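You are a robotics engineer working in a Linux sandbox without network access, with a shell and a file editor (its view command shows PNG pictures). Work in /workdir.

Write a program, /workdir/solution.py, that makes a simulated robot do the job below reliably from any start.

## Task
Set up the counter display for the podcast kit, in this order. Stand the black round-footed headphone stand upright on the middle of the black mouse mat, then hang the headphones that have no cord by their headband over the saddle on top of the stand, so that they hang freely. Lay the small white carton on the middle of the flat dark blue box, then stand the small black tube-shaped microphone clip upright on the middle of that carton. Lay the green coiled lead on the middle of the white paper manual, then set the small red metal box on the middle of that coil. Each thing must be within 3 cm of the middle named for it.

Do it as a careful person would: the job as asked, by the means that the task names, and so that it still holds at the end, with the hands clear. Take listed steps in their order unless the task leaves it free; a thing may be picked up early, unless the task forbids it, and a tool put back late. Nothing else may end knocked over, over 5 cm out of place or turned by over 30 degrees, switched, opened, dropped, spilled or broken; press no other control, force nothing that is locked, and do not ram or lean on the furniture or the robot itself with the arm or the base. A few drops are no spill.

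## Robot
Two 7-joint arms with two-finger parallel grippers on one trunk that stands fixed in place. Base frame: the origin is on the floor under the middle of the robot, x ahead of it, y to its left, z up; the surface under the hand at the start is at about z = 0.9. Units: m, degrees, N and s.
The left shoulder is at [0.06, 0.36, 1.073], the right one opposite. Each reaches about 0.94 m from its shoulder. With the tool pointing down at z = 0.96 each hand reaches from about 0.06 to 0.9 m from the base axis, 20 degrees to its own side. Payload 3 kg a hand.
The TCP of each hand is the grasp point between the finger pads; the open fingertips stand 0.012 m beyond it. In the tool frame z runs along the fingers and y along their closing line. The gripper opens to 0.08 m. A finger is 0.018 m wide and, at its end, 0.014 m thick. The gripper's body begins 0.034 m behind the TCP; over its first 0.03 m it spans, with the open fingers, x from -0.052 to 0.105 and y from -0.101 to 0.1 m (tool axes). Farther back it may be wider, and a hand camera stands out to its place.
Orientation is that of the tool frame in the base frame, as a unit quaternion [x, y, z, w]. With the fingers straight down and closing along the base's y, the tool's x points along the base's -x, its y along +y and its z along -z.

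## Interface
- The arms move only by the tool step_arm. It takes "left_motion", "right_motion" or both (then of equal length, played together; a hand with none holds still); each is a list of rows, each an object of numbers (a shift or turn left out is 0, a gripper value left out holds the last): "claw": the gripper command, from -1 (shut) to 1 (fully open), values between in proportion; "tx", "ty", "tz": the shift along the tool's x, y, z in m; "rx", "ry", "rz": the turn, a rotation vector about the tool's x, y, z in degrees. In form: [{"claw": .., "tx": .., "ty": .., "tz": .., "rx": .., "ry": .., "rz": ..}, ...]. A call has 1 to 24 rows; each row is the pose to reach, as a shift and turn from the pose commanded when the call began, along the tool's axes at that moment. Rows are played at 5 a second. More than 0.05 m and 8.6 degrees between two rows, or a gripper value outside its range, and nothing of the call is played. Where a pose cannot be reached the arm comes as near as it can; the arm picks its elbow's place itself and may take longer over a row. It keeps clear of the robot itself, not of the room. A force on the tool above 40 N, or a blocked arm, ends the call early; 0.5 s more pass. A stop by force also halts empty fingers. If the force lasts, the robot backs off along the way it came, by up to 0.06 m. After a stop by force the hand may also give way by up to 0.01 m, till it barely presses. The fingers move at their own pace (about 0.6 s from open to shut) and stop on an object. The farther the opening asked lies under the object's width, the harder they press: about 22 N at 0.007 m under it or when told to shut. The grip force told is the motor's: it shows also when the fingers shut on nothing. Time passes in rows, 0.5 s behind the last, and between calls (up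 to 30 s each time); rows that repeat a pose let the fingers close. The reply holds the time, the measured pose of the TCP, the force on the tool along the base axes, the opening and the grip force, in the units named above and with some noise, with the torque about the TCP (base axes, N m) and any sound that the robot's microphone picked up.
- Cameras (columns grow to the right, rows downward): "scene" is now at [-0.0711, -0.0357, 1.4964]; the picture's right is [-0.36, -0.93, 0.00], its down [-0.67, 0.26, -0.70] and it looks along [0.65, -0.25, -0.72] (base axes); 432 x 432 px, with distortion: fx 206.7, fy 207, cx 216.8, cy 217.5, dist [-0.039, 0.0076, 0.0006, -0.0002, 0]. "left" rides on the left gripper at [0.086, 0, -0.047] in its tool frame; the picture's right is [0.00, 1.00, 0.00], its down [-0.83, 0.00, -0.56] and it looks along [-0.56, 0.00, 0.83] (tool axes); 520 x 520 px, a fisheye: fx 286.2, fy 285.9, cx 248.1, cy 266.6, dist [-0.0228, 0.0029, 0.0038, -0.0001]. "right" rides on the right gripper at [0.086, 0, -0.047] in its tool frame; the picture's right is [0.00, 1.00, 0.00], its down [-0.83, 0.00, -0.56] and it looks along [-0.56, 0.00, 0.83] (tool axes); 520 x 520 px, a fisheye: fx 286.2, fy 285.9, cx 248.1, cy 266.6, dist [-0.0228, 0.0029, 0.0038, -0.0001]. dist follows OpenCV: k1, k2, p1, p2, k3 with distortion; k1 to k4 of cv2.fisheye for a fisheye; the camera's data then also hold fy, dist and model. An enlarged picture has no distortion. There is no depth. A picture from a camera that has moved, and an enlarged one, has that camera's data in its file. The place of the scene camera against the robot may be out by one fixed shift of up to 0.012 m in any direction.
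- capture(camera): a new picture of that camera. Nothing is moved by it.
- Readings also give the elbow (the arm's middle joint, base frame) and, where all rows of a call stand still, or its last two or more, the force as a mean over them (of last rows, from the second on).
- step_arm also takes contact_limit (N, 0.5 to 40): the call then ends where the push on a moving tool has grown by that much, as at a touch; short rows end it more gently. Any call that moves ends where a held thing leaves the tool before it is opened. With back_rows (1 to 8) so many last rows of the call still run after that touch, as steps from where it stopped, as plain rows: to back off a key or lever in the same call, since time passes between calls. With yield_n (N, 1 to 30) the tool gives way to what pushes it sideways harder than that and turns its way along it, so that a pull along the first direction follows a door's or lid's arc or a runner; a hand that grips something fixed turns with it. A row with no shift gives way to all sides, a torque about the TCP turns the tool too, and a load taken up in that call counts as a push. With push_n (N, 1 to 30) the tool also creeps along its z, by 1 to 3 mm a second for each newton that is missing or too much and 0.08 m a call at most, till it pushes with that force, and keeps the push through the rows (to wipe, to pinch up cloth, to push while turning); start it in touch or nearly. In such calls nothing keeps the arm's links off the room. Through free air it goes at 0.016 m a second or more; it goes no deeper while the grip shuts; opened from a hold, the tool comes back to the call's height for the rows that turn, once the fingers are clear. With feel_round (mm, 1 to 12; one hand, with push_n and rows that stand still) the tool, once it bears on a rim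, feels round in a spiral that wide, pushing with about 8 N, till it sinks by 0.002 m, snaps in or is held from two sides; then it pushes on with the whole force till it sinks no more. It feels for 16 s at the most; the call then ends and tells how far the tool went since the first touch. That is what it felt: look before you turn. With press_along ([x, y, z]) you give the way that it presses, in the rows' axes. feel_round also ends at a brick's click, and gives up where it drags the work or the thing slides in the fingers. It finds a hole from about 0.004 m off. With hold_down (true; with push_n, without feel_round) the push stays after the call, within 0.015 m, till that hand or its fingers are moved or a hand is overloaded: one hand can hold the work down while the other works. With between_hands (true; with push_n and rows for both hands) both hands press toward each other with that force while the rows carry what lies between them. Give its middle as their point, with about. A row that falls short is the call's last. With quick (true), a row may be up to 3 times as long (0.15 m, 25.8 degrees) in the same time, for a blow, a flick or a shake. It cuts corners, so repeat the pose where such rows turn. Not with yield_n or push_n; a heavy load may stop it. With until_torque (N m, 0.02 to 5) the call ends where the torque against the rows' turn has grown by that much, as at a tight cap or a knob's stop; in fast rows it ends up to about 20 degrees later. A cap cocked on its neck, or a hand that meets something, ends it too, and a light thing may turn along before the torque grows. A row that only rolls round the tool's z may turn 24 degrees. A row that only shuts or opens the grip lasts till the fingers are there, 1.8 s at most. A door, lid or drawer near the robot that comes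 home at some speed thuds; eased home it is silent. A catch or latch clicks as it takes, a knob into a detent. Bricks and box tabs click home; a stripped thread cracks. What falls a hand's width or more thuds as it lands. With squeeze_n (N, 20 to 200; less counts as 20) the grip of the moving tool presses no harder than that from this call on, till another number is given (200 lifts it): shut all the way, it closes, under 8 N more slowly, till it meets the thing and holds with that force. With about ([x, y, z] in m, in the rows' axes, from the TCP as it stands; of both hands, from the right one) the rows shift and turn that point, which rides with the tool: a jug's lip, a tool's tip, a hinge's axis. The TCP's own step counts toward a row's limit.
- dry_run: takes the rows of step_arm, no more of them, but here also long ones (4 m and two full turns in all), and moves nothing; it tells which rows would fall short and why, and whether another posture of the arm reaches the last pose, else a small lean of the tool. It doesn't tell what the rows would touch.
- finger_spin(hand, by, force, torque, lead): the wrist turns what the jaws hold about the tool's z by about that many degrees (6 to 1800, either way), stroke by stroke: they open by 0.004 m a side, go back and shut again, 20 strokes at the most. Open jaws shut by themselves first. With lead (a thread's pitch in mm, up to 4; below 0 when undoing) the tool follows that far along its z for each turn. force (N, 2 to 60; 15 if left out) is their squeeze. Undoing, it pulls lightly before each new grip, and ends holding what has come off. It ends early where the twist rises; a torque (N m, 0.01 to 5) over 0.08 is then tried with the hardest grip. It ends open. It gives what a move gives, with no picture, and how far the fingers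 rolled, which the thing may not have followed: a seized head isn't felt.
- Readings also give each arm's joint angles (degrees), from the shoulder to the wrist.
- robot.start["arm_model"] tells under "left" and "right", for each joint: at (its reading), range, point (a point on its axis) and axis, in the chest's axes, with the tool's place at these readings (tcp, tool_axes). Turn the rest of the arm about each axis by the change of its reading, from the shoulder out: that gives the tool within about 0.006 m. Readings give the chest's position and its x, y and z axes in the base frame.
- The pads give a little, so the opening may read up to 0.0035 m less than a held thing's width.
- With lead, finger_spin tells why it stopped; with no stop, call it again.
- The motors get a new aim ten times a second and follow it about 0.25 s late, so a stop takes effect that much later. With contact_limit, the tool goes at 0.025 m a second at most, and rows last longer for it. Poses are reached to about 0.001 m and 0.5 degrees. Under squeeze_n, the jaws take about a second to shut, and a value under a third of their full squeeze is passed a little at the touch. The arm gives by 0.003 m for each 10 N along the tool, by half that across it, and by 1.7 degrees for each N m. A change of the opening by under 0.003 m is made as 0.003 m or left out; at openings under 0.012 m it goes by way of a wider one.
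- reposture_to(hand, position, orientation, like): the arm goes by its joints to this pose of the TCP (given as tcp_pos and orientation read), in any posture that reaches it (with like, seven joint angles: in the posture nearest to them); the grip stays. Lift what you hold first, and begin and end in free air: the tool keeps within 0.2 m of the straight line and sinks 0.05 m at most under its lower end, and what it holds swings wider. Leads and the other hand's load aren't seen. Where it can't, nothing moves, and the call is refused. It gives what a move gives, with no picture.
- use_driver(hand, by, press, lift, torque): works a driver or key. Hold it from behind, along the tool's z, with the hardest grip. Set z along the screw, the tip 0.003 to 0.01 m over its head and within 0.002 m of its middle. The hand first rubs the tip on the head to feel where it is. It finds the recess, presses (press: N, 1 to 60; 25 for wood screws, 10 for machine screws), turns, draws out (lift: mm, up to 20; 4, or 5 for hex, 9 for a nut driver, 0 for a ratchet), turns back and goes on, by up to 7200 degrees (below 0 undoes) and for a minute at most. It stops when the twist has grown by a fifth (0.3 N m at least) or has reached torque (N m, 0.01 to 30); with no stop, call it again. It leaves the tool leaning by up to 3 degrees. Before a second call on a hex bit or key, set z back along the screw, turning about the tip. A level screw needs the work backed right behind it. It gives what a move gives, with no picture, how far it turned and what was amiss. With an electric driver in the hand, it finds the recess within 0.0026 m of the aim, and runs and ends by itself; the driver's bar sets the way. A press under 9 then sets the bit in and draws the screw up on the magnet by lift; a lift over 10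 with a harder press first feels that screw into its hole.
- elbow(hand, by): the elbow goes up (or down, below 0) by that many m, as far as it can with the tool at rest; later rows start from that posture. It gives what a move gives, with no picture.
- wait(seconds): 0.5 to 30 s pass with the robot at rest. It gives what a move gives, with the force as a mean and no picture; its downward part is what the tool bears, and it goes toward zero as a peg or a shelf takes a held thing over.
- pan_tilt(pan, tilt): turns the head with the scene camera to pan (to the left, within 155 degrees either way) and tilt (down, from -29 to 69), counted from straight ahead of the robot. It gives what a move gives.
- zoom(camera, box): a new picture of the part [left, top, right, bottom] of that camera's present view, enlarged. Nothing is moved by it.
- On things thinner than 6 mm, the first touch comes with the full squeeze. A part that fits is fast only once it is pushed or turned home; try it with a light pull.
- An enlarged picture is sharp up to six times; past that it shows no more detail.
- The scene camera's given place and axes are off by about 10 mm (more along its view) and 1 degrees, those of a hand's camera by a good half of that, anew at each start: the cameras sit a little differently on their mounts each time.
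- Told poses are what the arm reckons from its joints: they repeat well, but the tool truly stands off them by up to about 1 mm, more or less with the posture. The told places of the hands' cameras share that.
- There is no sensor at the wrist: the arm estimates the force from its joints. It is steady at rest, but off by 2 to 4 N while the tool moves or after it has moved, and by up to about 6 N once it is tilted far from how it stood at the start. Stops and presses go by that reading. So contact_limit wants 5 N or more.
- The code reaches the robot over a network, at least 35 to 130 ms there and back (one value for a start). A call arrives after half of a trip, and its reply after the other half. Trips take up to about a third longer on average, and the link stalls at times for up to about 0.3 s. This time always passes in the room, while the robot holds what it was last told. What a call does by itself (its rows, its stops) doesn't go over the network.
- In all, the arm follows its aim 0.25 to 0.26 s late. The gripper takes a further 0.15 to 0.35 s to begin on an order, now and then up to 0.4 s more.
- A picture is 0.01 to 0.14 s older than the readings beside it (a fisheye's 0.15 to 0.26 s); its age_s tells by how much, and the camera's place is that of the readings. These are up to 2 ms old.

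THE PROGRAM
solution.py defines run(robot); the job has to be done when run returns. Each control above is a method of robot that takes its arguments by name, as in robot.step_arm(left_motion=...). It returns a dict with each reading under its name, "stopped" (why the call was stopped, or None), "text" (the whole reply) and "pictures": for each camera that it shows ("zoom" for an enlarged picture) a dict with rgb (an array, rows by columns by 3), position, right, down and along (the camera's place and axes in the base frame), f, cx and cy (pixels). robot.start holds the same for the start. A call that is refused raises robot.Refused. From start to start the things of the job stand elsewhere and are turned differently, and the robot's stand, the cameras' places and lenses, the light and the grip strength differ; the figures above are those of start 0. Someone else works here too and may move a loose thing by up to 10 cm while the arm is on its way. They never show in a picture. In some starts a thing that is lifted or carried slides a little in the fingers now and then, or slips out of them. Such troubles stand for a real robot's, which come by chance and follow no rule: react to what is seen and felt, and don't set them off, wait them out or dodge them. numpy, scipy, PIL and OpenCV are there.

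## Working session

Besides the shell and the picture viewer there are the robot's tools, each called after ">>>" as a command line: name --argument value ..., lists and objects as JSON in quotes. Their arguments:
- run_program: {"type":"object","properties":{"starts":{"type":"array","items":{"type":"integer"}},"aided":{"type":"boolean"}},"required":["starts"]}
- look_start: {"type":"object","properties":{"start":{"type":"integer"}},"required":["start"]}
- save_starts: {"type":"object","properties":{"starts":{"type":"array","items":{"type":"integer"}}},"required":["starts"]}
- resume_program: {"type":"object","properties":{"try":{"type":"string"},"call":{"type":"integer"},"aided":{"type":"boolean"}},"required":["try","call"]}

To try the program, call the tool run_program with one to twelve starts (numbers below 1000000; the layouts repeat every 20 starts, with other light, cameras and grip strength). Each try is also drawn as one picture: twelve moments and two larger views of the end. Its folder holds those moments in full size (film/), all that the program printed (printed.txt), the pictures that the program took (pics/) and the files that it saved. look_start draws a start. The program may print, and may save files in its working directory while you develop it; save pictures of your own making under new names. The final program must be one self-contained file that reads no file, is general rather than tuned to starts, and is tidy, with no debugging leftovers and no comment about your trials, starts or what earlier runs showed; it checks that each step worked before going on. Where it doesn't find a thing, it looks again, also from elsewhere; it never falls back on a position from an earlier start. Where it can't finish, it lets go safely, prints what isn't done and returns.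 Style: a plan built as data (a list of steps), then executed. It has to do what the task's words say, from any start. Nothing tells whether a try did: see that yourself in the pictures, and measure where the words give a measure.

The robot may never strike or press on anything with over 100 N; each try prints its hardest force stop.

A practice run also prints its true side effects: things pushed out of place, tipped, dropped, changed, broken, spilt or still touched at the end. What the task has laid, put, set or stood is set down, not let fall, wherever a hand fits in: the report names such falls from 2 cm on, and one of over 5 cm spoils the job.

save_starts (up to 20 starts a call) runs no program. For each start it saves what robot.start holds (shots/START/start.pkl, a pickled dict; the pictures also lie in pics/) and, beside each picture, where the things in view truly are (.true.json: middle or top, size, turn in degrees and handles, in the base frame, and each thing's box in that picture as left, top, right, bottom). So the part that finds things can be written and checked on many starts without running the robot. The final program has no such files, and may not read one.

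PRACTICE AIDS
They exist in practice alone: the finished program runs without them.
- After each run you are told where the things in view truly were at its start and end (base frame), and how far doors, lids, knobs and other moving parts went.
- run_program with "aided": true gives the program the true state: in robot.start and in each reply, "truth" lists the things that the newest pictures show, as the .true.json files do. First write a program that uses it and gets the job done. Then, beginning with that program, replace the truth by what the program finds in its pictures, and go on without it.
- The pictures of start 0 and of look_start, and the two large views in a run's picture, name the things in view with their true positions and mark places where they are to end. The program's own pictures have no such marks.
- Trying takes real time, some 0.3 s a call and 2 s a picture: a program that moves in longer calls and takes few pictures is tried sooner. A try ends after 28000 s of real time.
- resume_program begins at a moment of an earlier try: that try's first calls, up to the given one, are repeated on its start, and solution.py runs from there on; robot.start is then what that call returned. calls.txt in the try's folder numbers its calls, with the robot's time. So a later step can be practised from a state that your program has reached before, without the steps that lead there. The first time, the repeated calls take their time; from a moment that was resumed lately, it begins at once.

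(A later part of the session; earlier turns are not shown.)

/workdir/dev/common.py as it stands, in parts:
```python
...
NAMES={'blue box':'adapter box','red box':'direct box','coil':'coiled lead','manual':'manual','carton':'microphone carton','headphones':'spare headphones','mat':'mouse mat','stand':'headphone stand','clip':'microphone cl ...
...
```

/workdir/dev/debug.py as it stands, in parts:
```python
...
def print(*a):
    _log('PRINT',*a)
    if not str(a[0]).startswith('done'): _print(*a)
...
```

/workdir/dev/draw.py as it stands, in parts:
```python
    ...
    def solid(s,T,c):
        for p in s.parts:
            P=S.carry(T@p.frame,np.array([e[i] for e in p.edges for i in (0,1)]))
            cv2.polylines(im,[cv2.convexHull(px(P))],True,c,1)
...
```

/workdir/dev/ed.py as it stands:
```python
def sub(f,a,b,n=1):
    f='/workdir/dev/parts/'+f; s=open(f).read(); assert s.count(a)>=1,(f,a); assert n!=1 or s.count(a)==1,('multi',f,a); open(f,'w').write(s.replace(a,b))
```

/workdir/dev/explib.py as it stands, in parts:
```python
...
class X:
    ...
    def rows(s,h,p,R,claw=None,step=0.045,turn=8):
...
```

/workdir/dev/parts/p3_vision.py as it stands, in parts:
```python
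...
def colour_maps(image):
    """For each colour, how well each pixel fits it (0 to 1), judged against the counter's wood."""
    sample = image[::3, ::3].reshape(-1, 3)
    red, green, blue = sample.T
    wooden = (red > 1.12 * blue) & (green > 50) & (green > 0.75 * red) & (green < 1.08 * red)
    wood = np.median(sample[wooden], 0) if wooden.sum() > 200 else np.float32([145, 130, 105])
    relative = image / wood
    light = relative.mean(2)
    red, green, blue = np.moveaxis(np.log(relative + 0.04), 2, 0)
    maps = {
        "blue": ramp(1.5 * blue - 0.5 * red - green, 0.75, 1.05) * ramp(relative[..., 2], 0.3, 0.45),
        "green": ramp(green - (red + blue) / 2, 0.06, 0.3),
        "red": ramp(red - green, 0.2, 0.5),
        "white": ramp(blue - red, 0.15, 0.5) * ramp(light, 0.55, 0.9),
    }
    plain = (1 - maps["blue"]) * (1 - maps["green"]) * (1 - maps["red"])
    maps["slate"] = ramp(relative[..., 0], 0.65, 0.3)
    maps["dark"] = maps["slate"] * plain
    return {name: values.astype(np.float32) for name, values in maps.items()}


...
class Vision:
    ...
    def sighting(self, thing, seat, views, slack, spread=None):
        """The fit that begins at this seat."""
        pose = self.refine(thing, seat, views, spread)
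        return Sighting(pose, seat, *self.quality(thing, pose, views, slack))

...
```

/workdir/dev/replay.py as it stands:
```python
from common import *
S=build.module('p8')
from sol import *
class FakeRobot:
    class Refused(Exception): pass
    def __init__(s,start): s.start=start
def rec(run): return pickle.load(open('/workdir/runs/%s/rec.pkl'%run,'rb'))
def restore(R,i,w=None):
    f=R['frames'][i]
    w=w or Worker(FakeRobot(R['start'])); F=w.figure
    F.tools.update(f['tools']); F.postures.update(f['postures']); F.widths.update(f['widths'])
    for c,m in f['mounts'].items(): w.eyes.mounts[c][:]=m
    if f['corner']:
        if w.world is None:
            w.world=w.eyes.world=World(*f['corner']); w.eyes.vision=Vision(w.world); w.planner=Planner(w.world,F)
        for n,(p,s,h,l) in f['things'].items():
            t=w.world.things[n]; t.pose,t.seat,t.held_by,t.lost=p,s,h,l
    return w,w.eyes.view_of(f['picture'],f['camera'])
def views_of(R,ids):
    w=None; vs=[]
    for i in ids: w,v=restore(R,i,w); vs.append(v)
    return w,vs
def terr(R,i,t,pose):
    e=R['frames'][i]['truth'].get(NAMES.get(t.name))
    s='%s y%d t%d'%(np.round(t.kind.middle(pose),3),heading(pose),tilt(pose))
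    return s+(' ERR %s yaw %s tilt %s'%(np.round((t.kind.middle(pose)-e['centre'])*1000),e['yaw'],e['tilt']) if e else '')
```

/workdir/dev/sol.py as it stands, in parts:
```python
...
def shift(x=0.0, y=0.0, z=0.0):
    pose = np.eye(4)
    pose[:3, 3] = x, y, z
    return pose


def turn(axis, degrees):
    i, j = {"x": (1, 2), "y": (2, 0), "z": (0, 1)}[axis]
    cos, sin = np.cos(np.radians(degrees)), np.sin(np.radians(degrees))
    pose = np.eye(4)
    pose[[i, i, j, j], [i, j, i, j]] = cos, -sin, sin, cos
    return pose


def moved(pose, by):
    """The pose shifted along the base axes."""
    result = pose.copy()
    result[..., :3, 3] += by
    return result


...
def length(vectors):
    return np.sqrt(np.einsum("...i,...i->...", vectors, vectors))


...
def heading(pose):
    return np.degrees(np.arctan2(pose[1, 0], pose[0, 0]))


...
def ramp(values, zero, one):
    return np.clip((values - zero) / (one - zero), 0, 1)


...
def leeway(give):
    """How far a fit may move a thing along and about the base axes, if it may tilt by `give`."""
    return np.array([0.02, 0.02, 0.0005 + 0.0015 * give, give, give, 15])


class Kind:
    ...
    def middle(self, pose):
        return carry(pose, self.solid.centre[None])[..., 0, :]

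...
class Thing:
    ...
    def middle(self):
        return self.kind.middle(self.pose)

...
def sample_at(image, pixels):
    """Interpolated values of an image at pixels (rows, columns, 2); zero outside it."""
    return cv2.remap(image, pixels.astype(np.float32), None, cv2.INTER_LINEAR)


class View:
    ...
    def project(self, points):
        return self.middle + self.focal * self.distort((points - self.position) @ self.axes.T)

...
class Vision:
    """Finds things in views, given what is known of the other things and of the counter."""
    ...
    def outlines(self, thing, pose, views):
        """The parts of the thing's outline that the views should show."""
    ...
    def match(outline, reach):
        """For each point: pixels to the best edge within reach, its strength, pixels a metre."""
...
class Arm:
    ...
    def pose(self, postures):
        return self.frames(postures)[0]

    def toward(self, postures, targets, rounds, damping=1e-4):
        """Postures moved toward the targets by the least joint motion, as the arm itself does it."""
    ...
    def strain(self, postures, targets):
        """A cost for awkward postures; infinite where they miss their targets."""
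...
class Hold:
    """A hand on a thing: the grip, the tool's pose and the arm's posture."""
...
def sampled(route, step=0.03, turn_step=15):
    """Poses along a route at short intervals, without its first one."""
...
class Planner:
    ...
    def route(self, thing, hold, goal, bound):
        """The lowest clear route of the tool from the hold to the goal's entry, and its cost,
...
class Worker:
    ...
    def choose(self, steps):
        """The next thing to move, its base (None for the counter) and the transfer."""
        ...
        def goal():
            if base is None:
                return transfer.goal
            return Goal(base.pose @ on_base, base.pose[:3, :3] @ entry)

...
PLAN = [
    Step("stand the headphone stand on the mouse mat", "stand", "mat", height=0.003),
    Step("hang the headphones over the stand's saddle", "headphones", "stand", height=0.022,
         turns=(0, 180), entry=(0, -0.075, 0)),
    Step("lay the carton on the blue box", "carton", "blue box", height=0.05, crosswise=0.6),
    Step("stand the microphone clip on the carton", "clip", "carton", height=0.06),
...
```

View /workdir/view/a.png

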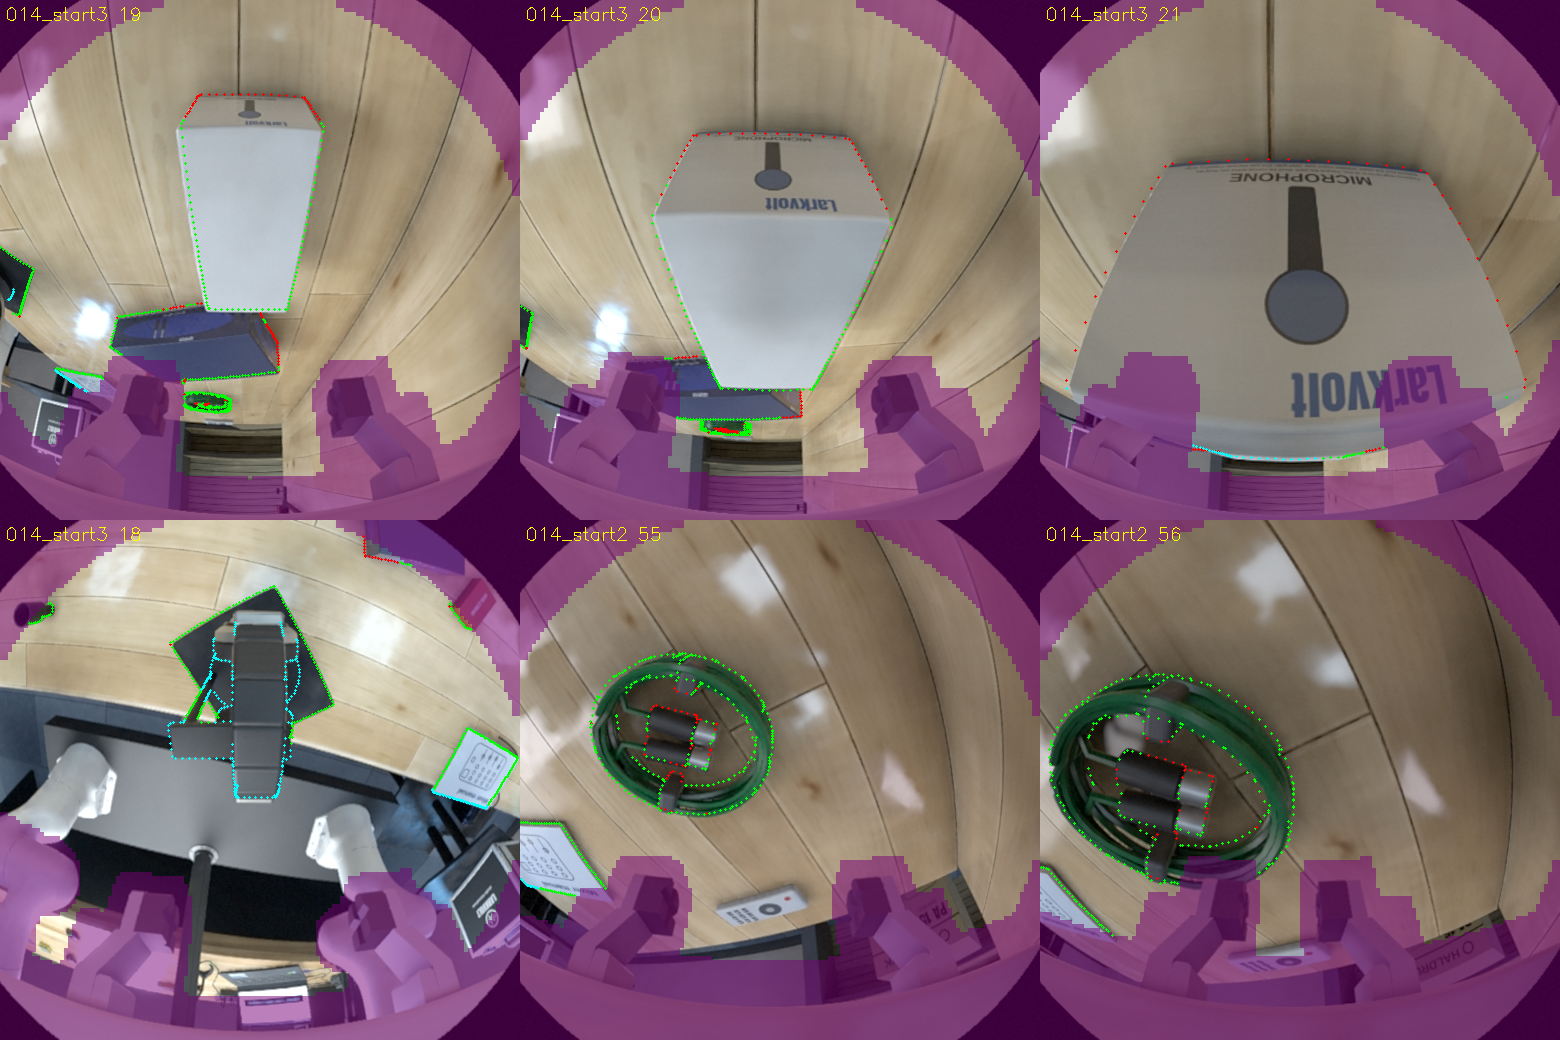

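```bash
cd /workdir/runs; grep -h 'lowered' 014*/log.txt 009*/printed.txt | awk '{printf "%s ",$NF}'; echo; grep -h ' held .* moved [1-9]' 014*/log.txt 009*/printed.txt | cut -c1-150; grep -h 'dq [0-9][0-9]' 014*/log.txt | cut -c1-80; grep -h -B3 'left the tool' 014_start{6,11}/log.txt | cut -c1-150; cd ../dev; ./lg 014_start6 18 27;  ./lg 014_start11 117 126
```

```text
0.5 7.3 0.6 1.4 -0.3 -1.6 0.8 0.6 1.0 0.4 1.4 8.2 -1.1 3.2 4.3 0.9 5.0 0.3 3.6 5.3 -0.2 7.5 3.6 -1.5 2.2 0.4 2.1 6.3 1.6 -2.7 -1.7 1.0 0.6 6.7 0.2 -1.4 -3.7 -0.3 0.2 5.6 0.4 -2.0 -2.1 0.0 0.9 4.7 0.1 -1.6 0.7 3.2 2.5 0.1 -0.8 5.2 6.8 0.3 4.5 -0.7 -1.7 -1.5 -2.3 
[261.3 #136]   held carton q 0.92 n 54 moved 10 mm 9 at [ 0.64  -0.263  1.011] y52 t8 ERR -4 2 9 a1 (tilt 1)
[177.7 #84]   held coil q 0.90 n 80 moved 6 mm 4 at [ 0.394 -0.696  0.951] y-67 t1 ERR -1 2 3 a-6 (tilt 3)
[ 95.9 #53]   held carton q 0.92 n 56 moved 4 mm 0 at [ 0.686 -0.028  1.002] y68 t0 ERR 0 0 1 a0 (tilt 1)
[ 93.1 #52]   held carton q 0.92 n 55 moved 6 mm 0 at [ 0.605 -0.235  1.   ] y-70 t0 ERR 0 0 -1 a0 (tilt 0)
[153.7 #76] reposture_to r dq 10 [0.471 0.029 1.286] w 0.0798 g 0.1 F [-0.8, -0.
[ 92.3 #41] reposture_to r dq 11 [ 0.541 -0.391  1.085] w 0.0801 g 0.1 F [-0.7, 
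[179.1 #88] reposture_to r dq 16 [ 0.45  -0.515  1.093] w 0.0703 g 0.1 F [0.3, 2
[ 45.1 #16] capture left frame 7
[ 45.1 #16]   follow stand close True  q 0.92 n 78 moved 0 mm 0 at [0.446 0.14  1.011] y-52 t0 ERR 0 -1 0 a0 (tilt 0) 0.0s
[ 46.9 #17] step_arm l rows 2 [0.45  0.143 1.118] w 0.0259 g 26.0 F [0.8, -0.2, 0.9] 
[ 48.2 #18] step_arm l rows 22 [0.444 0.118 1.148] w 0.0 g 20.8 F [0.0, -1.3, 2.0] stopped in row 4 (left hand): the held thing left the tool; the com
--
[214.8 #115] capture right frame 40
[214.8 #115]   follow red box close True  q 0.87 n 48 moved 1 mm 0 at [ 0.782 -0.362  0.912] y153 t0 ERR 1 -1 0 a0 (tilt 0) 0.0s
[216.9 #116] step_arm r rows 2 [ 0.781 -0.363  0.919] w 0.0498 g 26.9 F [-1.2, -0.2, 0.9] 
[218.6 #117] step_arm r rows 22 [ 0.733 -0.402  0.97 ] w 0.0126 g 0.0 F [1.5, 0.4, 0.2] stopped in row 6 (right hand): the held thing left the tool; t
#18 step l rows 22 [0.444 0.118 1.148] w 0.0 g 20.8 F [0.0, -1.3, 2.0] STOP4 the held thing left the tool
#19 wait r [ 0.38 -0.5 1.42] w 0.0799 g 0.0 F [1.4, -0.5, 0.6] 
#20 step l rows 4 [0.444 0.118 1.218] w 0.0799 g 0.1 F [2.1, -2.3, -0.3] 
#20 PRINT stand the headphone stand on the mouse mat: the stand has slipped out of the fingers
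#21 repo l dq 1 [0.38 0.32 1.42] w 0.0799 g 0.1 F [0.0, -1.4, 0.3] 
{left 8} {right 9} {scene 10} #24 seek stand 0.25 q 0.99 n 452 at [0.446 0.14 1.01 ] y-54 t0 ERR 0 0 -1 a-2 (tilt 0)
#24 CHOOSE stand -> mat left cost 0.0/0.5 lean 0 h 3
#25 repo l dq 2 [0.448 0.142 1.241] w 0.0799 g 0.0 F [2.2, -1.3, 1.8] 
{left 11} #26 follow stand close True q 0.95 n 94 moved 1 mm 1 at [0.446 0.14 1.011] y-53 t0 ERR 0 0 0 a-1 (tilt 0)
#27 step l rows 4 [0.449 0.141 1.172] w 0.0601 g 0.0 F [0.1, -2.7, 2.2] 
#117 step r rows 22 [ 0.733 -0.402 0.97 ] w 0.0126 g 0.0 F [1.5, 0.4, 0.2] STOP6 the held thing left the tool
#118 wait r [ 0.733 -0.402 0.971] w 0.0 g 20.8 F [1.6, 0.2, 0.4] 
#119 step r rows 4 [ 0.732 -0.402 1.041] w 0.0801 g 0.2 F [-0.7, 0.1, -0.5] 
#119 PRINT set the red box on the coil: the red box has slipped out of the fingers
#120 repo r dq 1 [ 0.38 -0.5 1.42] w 0.0801 g 0.1 F [1.2, 0.1, 0.6] 
{left 41} {right 42} {scene 43} #123 seek red box 0.25 q 0.96 n 179 at [ 0.775 -0.373 0.911] y157 t0 ERR 1 -3 -1 a0 (tilt 0)
#123 CHOOSE red box -> coil right cost 0.0/0.9 lean 0 h 3
#124 repo r dq 0 [ 0.774 -0.372 1.042] w 0.0801 g 0.1 F [-0.1, 1.4, 0.2] 
{right 44} #125 follow red box close True q 0.93 n 62 moved 2 mm 0 at [ 0.775 -0.371 0.913] y158 t0 ERR 1 -1 1 a0 (tilt 0)
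#126 step r rows 4 [ 0.775 -0.372 0.974] w 0.072 g 0.1 F [0.5, 0.2, -0.4] 
```

```bash
cd /workdir/dev; cat > t1.py <<'E'
from replay import *
R=rec('014_start3')
for i in (19,20,21):
    w,v=restore(R,i); t=w.world.things['carton']
    for o in w.eyes.vision.outlines(t,t.pose,[v]):
        off,st,sc=Vision.match(o,0.004); px=v.project(o.points)
        low=o.points[:,2]<0.955
        ins=sample_at(v.image,(px-o.outward*6)[None])[0]; out=sample_at(v.image,(px+o.outward*6)[None])[0]
        print(i,np.median(ins[low],0),np.median(out[low],0),np.round(np.percentile(st[low],[10,50,90]),2), np.median(np.log(ins[low][:,2]/ins[low][:,0])-np.log(out[low][:,2]/out[low][:,0])))
R=rec('014_start2')
for i,f in enumerate(R['frames']):
    if f['n']==63: break
w,v=restore(R,i); t=w.world.things['headphones']; F=w.figure
print(np.degrees(F.postures['right']).round(), np.degrees(F.arms['right'].limits).T.round())
for c,k,r in R['calls']:
    if c=='reposture_to' and np.abs(np.array(k['like'])-r[k['hand']+'_joint angles']).max()>8: print(np.round(k['like']),r[k['hand']+'_joint angles'],np.round(k['position'],3),r[k['hand']+'_tcp_pos'])
E
python t1.py
```

```text
19 [115.3577 108.3389  96.1103] [99.0359 88.5387 69.2094] [0.1  0.15 0.23] 0.15349871
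20 [112.0705 107.2096  96.8207] [87.4148 77.6469 59.5766] [0.05 0.1  0.22] 0.16812395
21 [95.2477 91.2759 83.1161] [77.9643 68.5019 52.0058] [0.   0.   0.08] 0.20084134
[ -50.   16.   24.  113.    1.   77. -164.] [[-164.  -99. -164.    6. -164.  -33. -209.]
 [ 164.   99.  164.  174.  164.  179.  119.]]
[  16.    2.  -25.  112.   14.   88. -152.] [5.1, 1.7, -14.5, 112.5, 13.5, 88.5, -152.1] [ 0.541 -0.391  1.085] [0.5413, -0.3909, 1.0851]
[-22. -29.   1. 147.  -4.  52.  23.] [-23.7, -29.7, 7.8, 148.7, -20.7, 50.5, 15.1] [ 0.449 -0.518  1.091] [0.4505, -0.5148, 1.0932]
```

```bash
cd /workdir/dev; cat > t1.py <<'E'
from replay import *
for run in ('014_start3','014_start8','014_start5'):
  R=rec(run)
  for cam in ('left','right'):
    out=[]
    for i,f in enumerate(R['frames'][:34]):
        if f['camera']!=cam: continue
        s=f['picture']['rgb'][::3,::3].reshape(-1,3).astype(float); r,g,b=s.T
        m=(r>1.12*b)&(g>50)&(g>.75*r)&(g<1.08*r); w=np.median(s[m],0)
        pad=f['picture']['rgb'][490:510,230:270].reshape(-1,3).mean(0)
        out.append('%d:%d %.2f|%d %.2f'%(i,w[1],w[2]/w[0],pad[1],pad[2]/pad[0]))
    print(run,cam,'  '.join(out[:16]))
E
python t1.py
```

```text
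014_start3 left 2:138 0.68|26 1.02  3:146 0.68|69 1.29  5:146 0.69|19 0.55  6:154 0.69|31 0.60  7:131 0.68|17 0.54  8:138 0.68|39 0.88  9:136 0.68|38 0.90  10:140 0.69|40 0.86  11:147 0.69|34 0.65  12:140 0.69|23 0.64  19:127 0.69|86 0.88  20:119 0.72|88 0.87  21:102 0.78|80 0.86  22:139 0.68|61 1.40  25:120 0.68|83 0.88  26:109 0.71|79 0.87
014_start3 right 0:120 0.72|53 1.28  1:148 0.73|24 1.04  13:149 0.77|218 1.06  14:156 0.79|220 1.06  15:161 0.79|155 1.07  16:163 0.77|217 1.09  17:167 0.76|188 1.10  18:169 0.76|157 1.07  23:153 0.74|23 1.03  29:171 0.74|27 1.04
014_start8 left 2:139 0.72|134 1.01  3:146 0.72|137 0.92  5:141 0.73|105 0.99  6:132 0.73|92 0.97  7:147 0.72|100 1.00  8:140 0.72|85 0.89  9:129 0.75|75 0.84  21:139 0.73|134 0.99  22:142 0.74|100 1.10
014_start8 right 0:132 0.75|56 1.21  1:130 0.76|52 0.95  10:151 0.78|156 0.95  11:137 0.78|123 0.75  12:155 0.78|143 0.81  13:140 0.77|120 0.75  14:154 0.77|130 0.75  15:145 0.76|140 0.89  16:152 0.81|98 0.90  17:137 0.82|132 0.84  18:144 0.82|48 1.42  19:127 0.79|108 0.90  20:130 0.76|82 0.88  23:130 0.78|61 1.48  24:139 0.77|66 1.52  25:132 0.77|70 1.31
014_start5 left 2:125 0.71|39 1.08  3:137 0.70|65 1.22  5:132 0.71|136 0.84  6:124 0.70|116 0.75  7:126 0.69|114 0.76  8:135 0.74|85 1.10  9:117 0.73|118 1.15
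014_start5 right 0:134 0.74|202 1.14  1:141 0.73|173 1.14  10:137 0.76|110 0.99  11:148 0.77|124 1.02  12:143 0.78|121 1.06  13:151 0.76|135 0.94  14:159 0.76|134 0.95  15:162 0.75|151 0.94  16:146 0.76|122 1.05  17:152 0.77|134 1.08  18:127 0.78|132 1.18  19:142 0.70|120 1.01  20:132 0.74|102 0.94  21:133 0.71|126 0.97  22:142 0.73|145 0.91  23:120 0.71|135 0.93
```

```bash
cd /workdir/dev; cat > t_q.py <<'E'
from replay import *
import sys,glob
names=sys.argv[1].split(','); rows={n:[] for n in names}
rng=np.random.default_rng(0)
for run in sorted(glob.glob('/workdir/runs/01[4-9]*/rec.pkl')+glob.glob('/workdir/runs/009*/rec.pkl')):
    run=run.split('/')[3]; R=rec(run)
    for i,f in enumerate(R['frames']):
        if i<5 or f['camera']=='scene': continue
        for n in names:
            e=f['truth'].get(NAMES[n]); p=f['things'][n][0]
            if e is None or p is None or abs(e['tilt'])>3 or np.linalg.norm(np.array(e['centre'])-f['picture']['position'])>0.3: continue
            w,v=restore(R,i); t=w.world.things[n]; V=w.eyes.vision
            tp=shift(*e['centre'])@turn('z',e['yaw'])@shift(*-t.kind.solid.centre)
            if np.linalg.norm(t.middle()-e['centre'])>0.012: continue
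            st=moved(tp,np.r_[rng.normal(0,.003,2),0])@turn('z',rng.normal(0,2))
            s=V.sighting(t,st,[v],0.004,leeway(0.3))
            if s.tested<25: continue
            rows[n].append((run,i,s.quality,s.tested,1000*length((t.kind.middle(s.pose)-e['centre'])[:2]),abs((heading(s.pose)-e['yaw']+90)%180-90),f['things'][n][2]))
for n,r in rows.items():
    a=np.array([x[2:6] for x in r]); print(n,len(r),'q',np.percentile(a[:,0],[0,5,25,50]).round(2),'err',np.percentile(a[:,2],[50,90,97,100]).round(1),'yaw',np.percentile(a[:,3],[50,90,100]).round(1))
    for x in sorted(r,key=lambda x:x[2])[:3]+sorted(r,key=lambda x:-x[4])[:3]: print('   ',x[0],x[1],np.round(x[2:6],2),x[6])
E
python t_q.py carton,manual; python - <<'E'
import sys; sys.path.insert(0,'/workdir/dev')
from ed import sub
sub('p3_vision.py','''    wood = np.median(sample[wooden], 0) if wooden.sum() > 200 else np.float32([145, 130, 105])
''','''    wood = np.float32([145, 130, 105])
    if wooden.sum() > 200:
        paleness = blue[wooden] / red[wooden]
        wood = np.median(sample[wooden][paleness < np.quantile(paleness, 0.3) + 0.06], 0)
''')
sub('p3_vision.py','''ramp(blue - red, 0.15, 0.5) * ramp(light, 0.55, 0.9),''','''np.interp(blue - red, [0.03, 0.25, 0.5], [0, 0.5, 1]) * ramp(relative[..., 0], 0.35, 0.6),''')
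sub('p3_vision.py','''    light = relative.mean(2)
''','')
E
python t_q.py carton,manual
```

```text
carton 104 q [0.31 0.37 0.73 0.92] err [1.6 4.1 5.9 8.7] yaw [0.2 1.7 9.6]
    014_start3 51 [ 0.31 70.7   2.28  7.1 ] None
    014_start3 21 [ 0.32 65.5   1.34  9.19] None
    014_start3 57 [ 0.33 67.3   2.5   7.71] None
    014_start2 66 [ 0.69 34.    8.72  7.62] None
    009_start0 7 [ 0.89 41.    6.65  0.25] None
    009_start4 25 [ 0.9  53.    6.21  0.23] left
manual 52 q [0.75 0.84 0.88 0.92] err [ 1.5  3.9  9.8 18.3] yaw [0.4 0.9 1.2]
    014_start5 31 [ 0.75 70.    4.6   0.31] None
    014_start3 75 [ 0.79 26.8   0.11  0.44] None
    014_start6 46 [ 0.84 26.    5.94  0.51] None
    014_start2 23 [ 0.86 44.6  18.32  0.8 ] None
    014_start2 22 [ 0.87 62.3  11.49  0.54] None
    014_start5 32 [ 0.9  44.    8.22  1.08] None
carton 104 q [0.66 0.82 0.89 0.92] err [1.3 2.5 3.5 5.2] yaw [0.2 0.6 2.5]
    009_start1 18 [ 0.66 54.    1.45  0.6 ] None
    014_start5 19 [ 0.78 40.    1.45  0.8 ] right
    014_start6 31 [ 0.78 27.    2.36  0.07] right
    014_start2 66 [ 0.87 33.    5.19  1.69] None
    014_start6 43 [ 0.87 41.    4.92  2.47] None
    014_start3 25 [  0.93 116.     3.65   0.15] None
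manual 52 q [0.73 0.81 0.87 0.91] err [ 1.5  3.9  9.5 18.2] yaw [0.4 0.9 1.1]
    014_start5 31 [ 0.73 70.    4.64  0.27] None
    014_start3 75 [ 0.79 26.8   0.11  0.43] None
    014_start6 41 [ 0.79 28.    2.31  0.67] None
    014_start2 23 [ 0.84 44.6  18.24  0.81] None
    014_start2 22 [ 0.9  60.9  11.51  0.52] None
    014_start5 32 [ 0.9  44.    7.73  0.94] None
```

```bash
cd /workdir/dev; cat > t1.py <<'E'
from replay import *
R=rec('014_start2')
ix={f['n']:i for i,f in enumerate(R['frames'])}
w,v=restore(R,ix[57]); t=w.world.things['headphones']; F=w.figure
F.postures['right']=R['frames'][ix[55]]['postures']['right']
T=w.choose(PLAN[1:])[2]; print(np.degrees(T.hold.posture).round(),T.cost,T.goal.pose[:3,3],[np.round(p[:3,3],3) for p in T.route])
w,v=restore(R,ix[62],w); 
hold=Hold('right',T.hold.grip,F.tools['right'],F.postures['right'])
print(np.degrees(hold.posture).round(), w.planner.route(t,hold,T.goal,20)[1])
arm=F.arms['right']
for p0 in (T.hold.posture,hold.posture):
  p=p0
  for tool in sampled([hold.tool]+T.route):
    p=arm.toward(p,tool,2); s=arm.strain(p,tool)
    if s>1.5: print(np.degrees(p).round(),s)
  print()
E
python t1.py
```

```text
Traceback (most recent call last):
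  File "/workdir/dev/t1.py", line 4, in <module>
    w,v=restore(R,ix[57]); t=w.world.things['headphones']; F=w.figure
                  ~~^^^^
KeyError: 57
```

```bash
cd /workdir/dev; sed -i 's/ix\[57\]/ix[58]/; s/ix\[55\]/ix[56]/; s/ix\[62\]/ix[63]/' t1.py; python t1.py
```

```text
[ -52.   16.   26.  114.   -0.   77. -164.] 4.27497469023455 [ 0.505 -0.486  0.9  ] [array([ 0.52 , -0.571,  1.066]), array([ 0.53 , -0.541,  1.066]), array([ 0.559, -0.453,  1.066]), array([ 0.559, -0.453,  0.975])]
[ -50.   16.   24.  113.    1.   77. -164.] 0.5427185458151494
```

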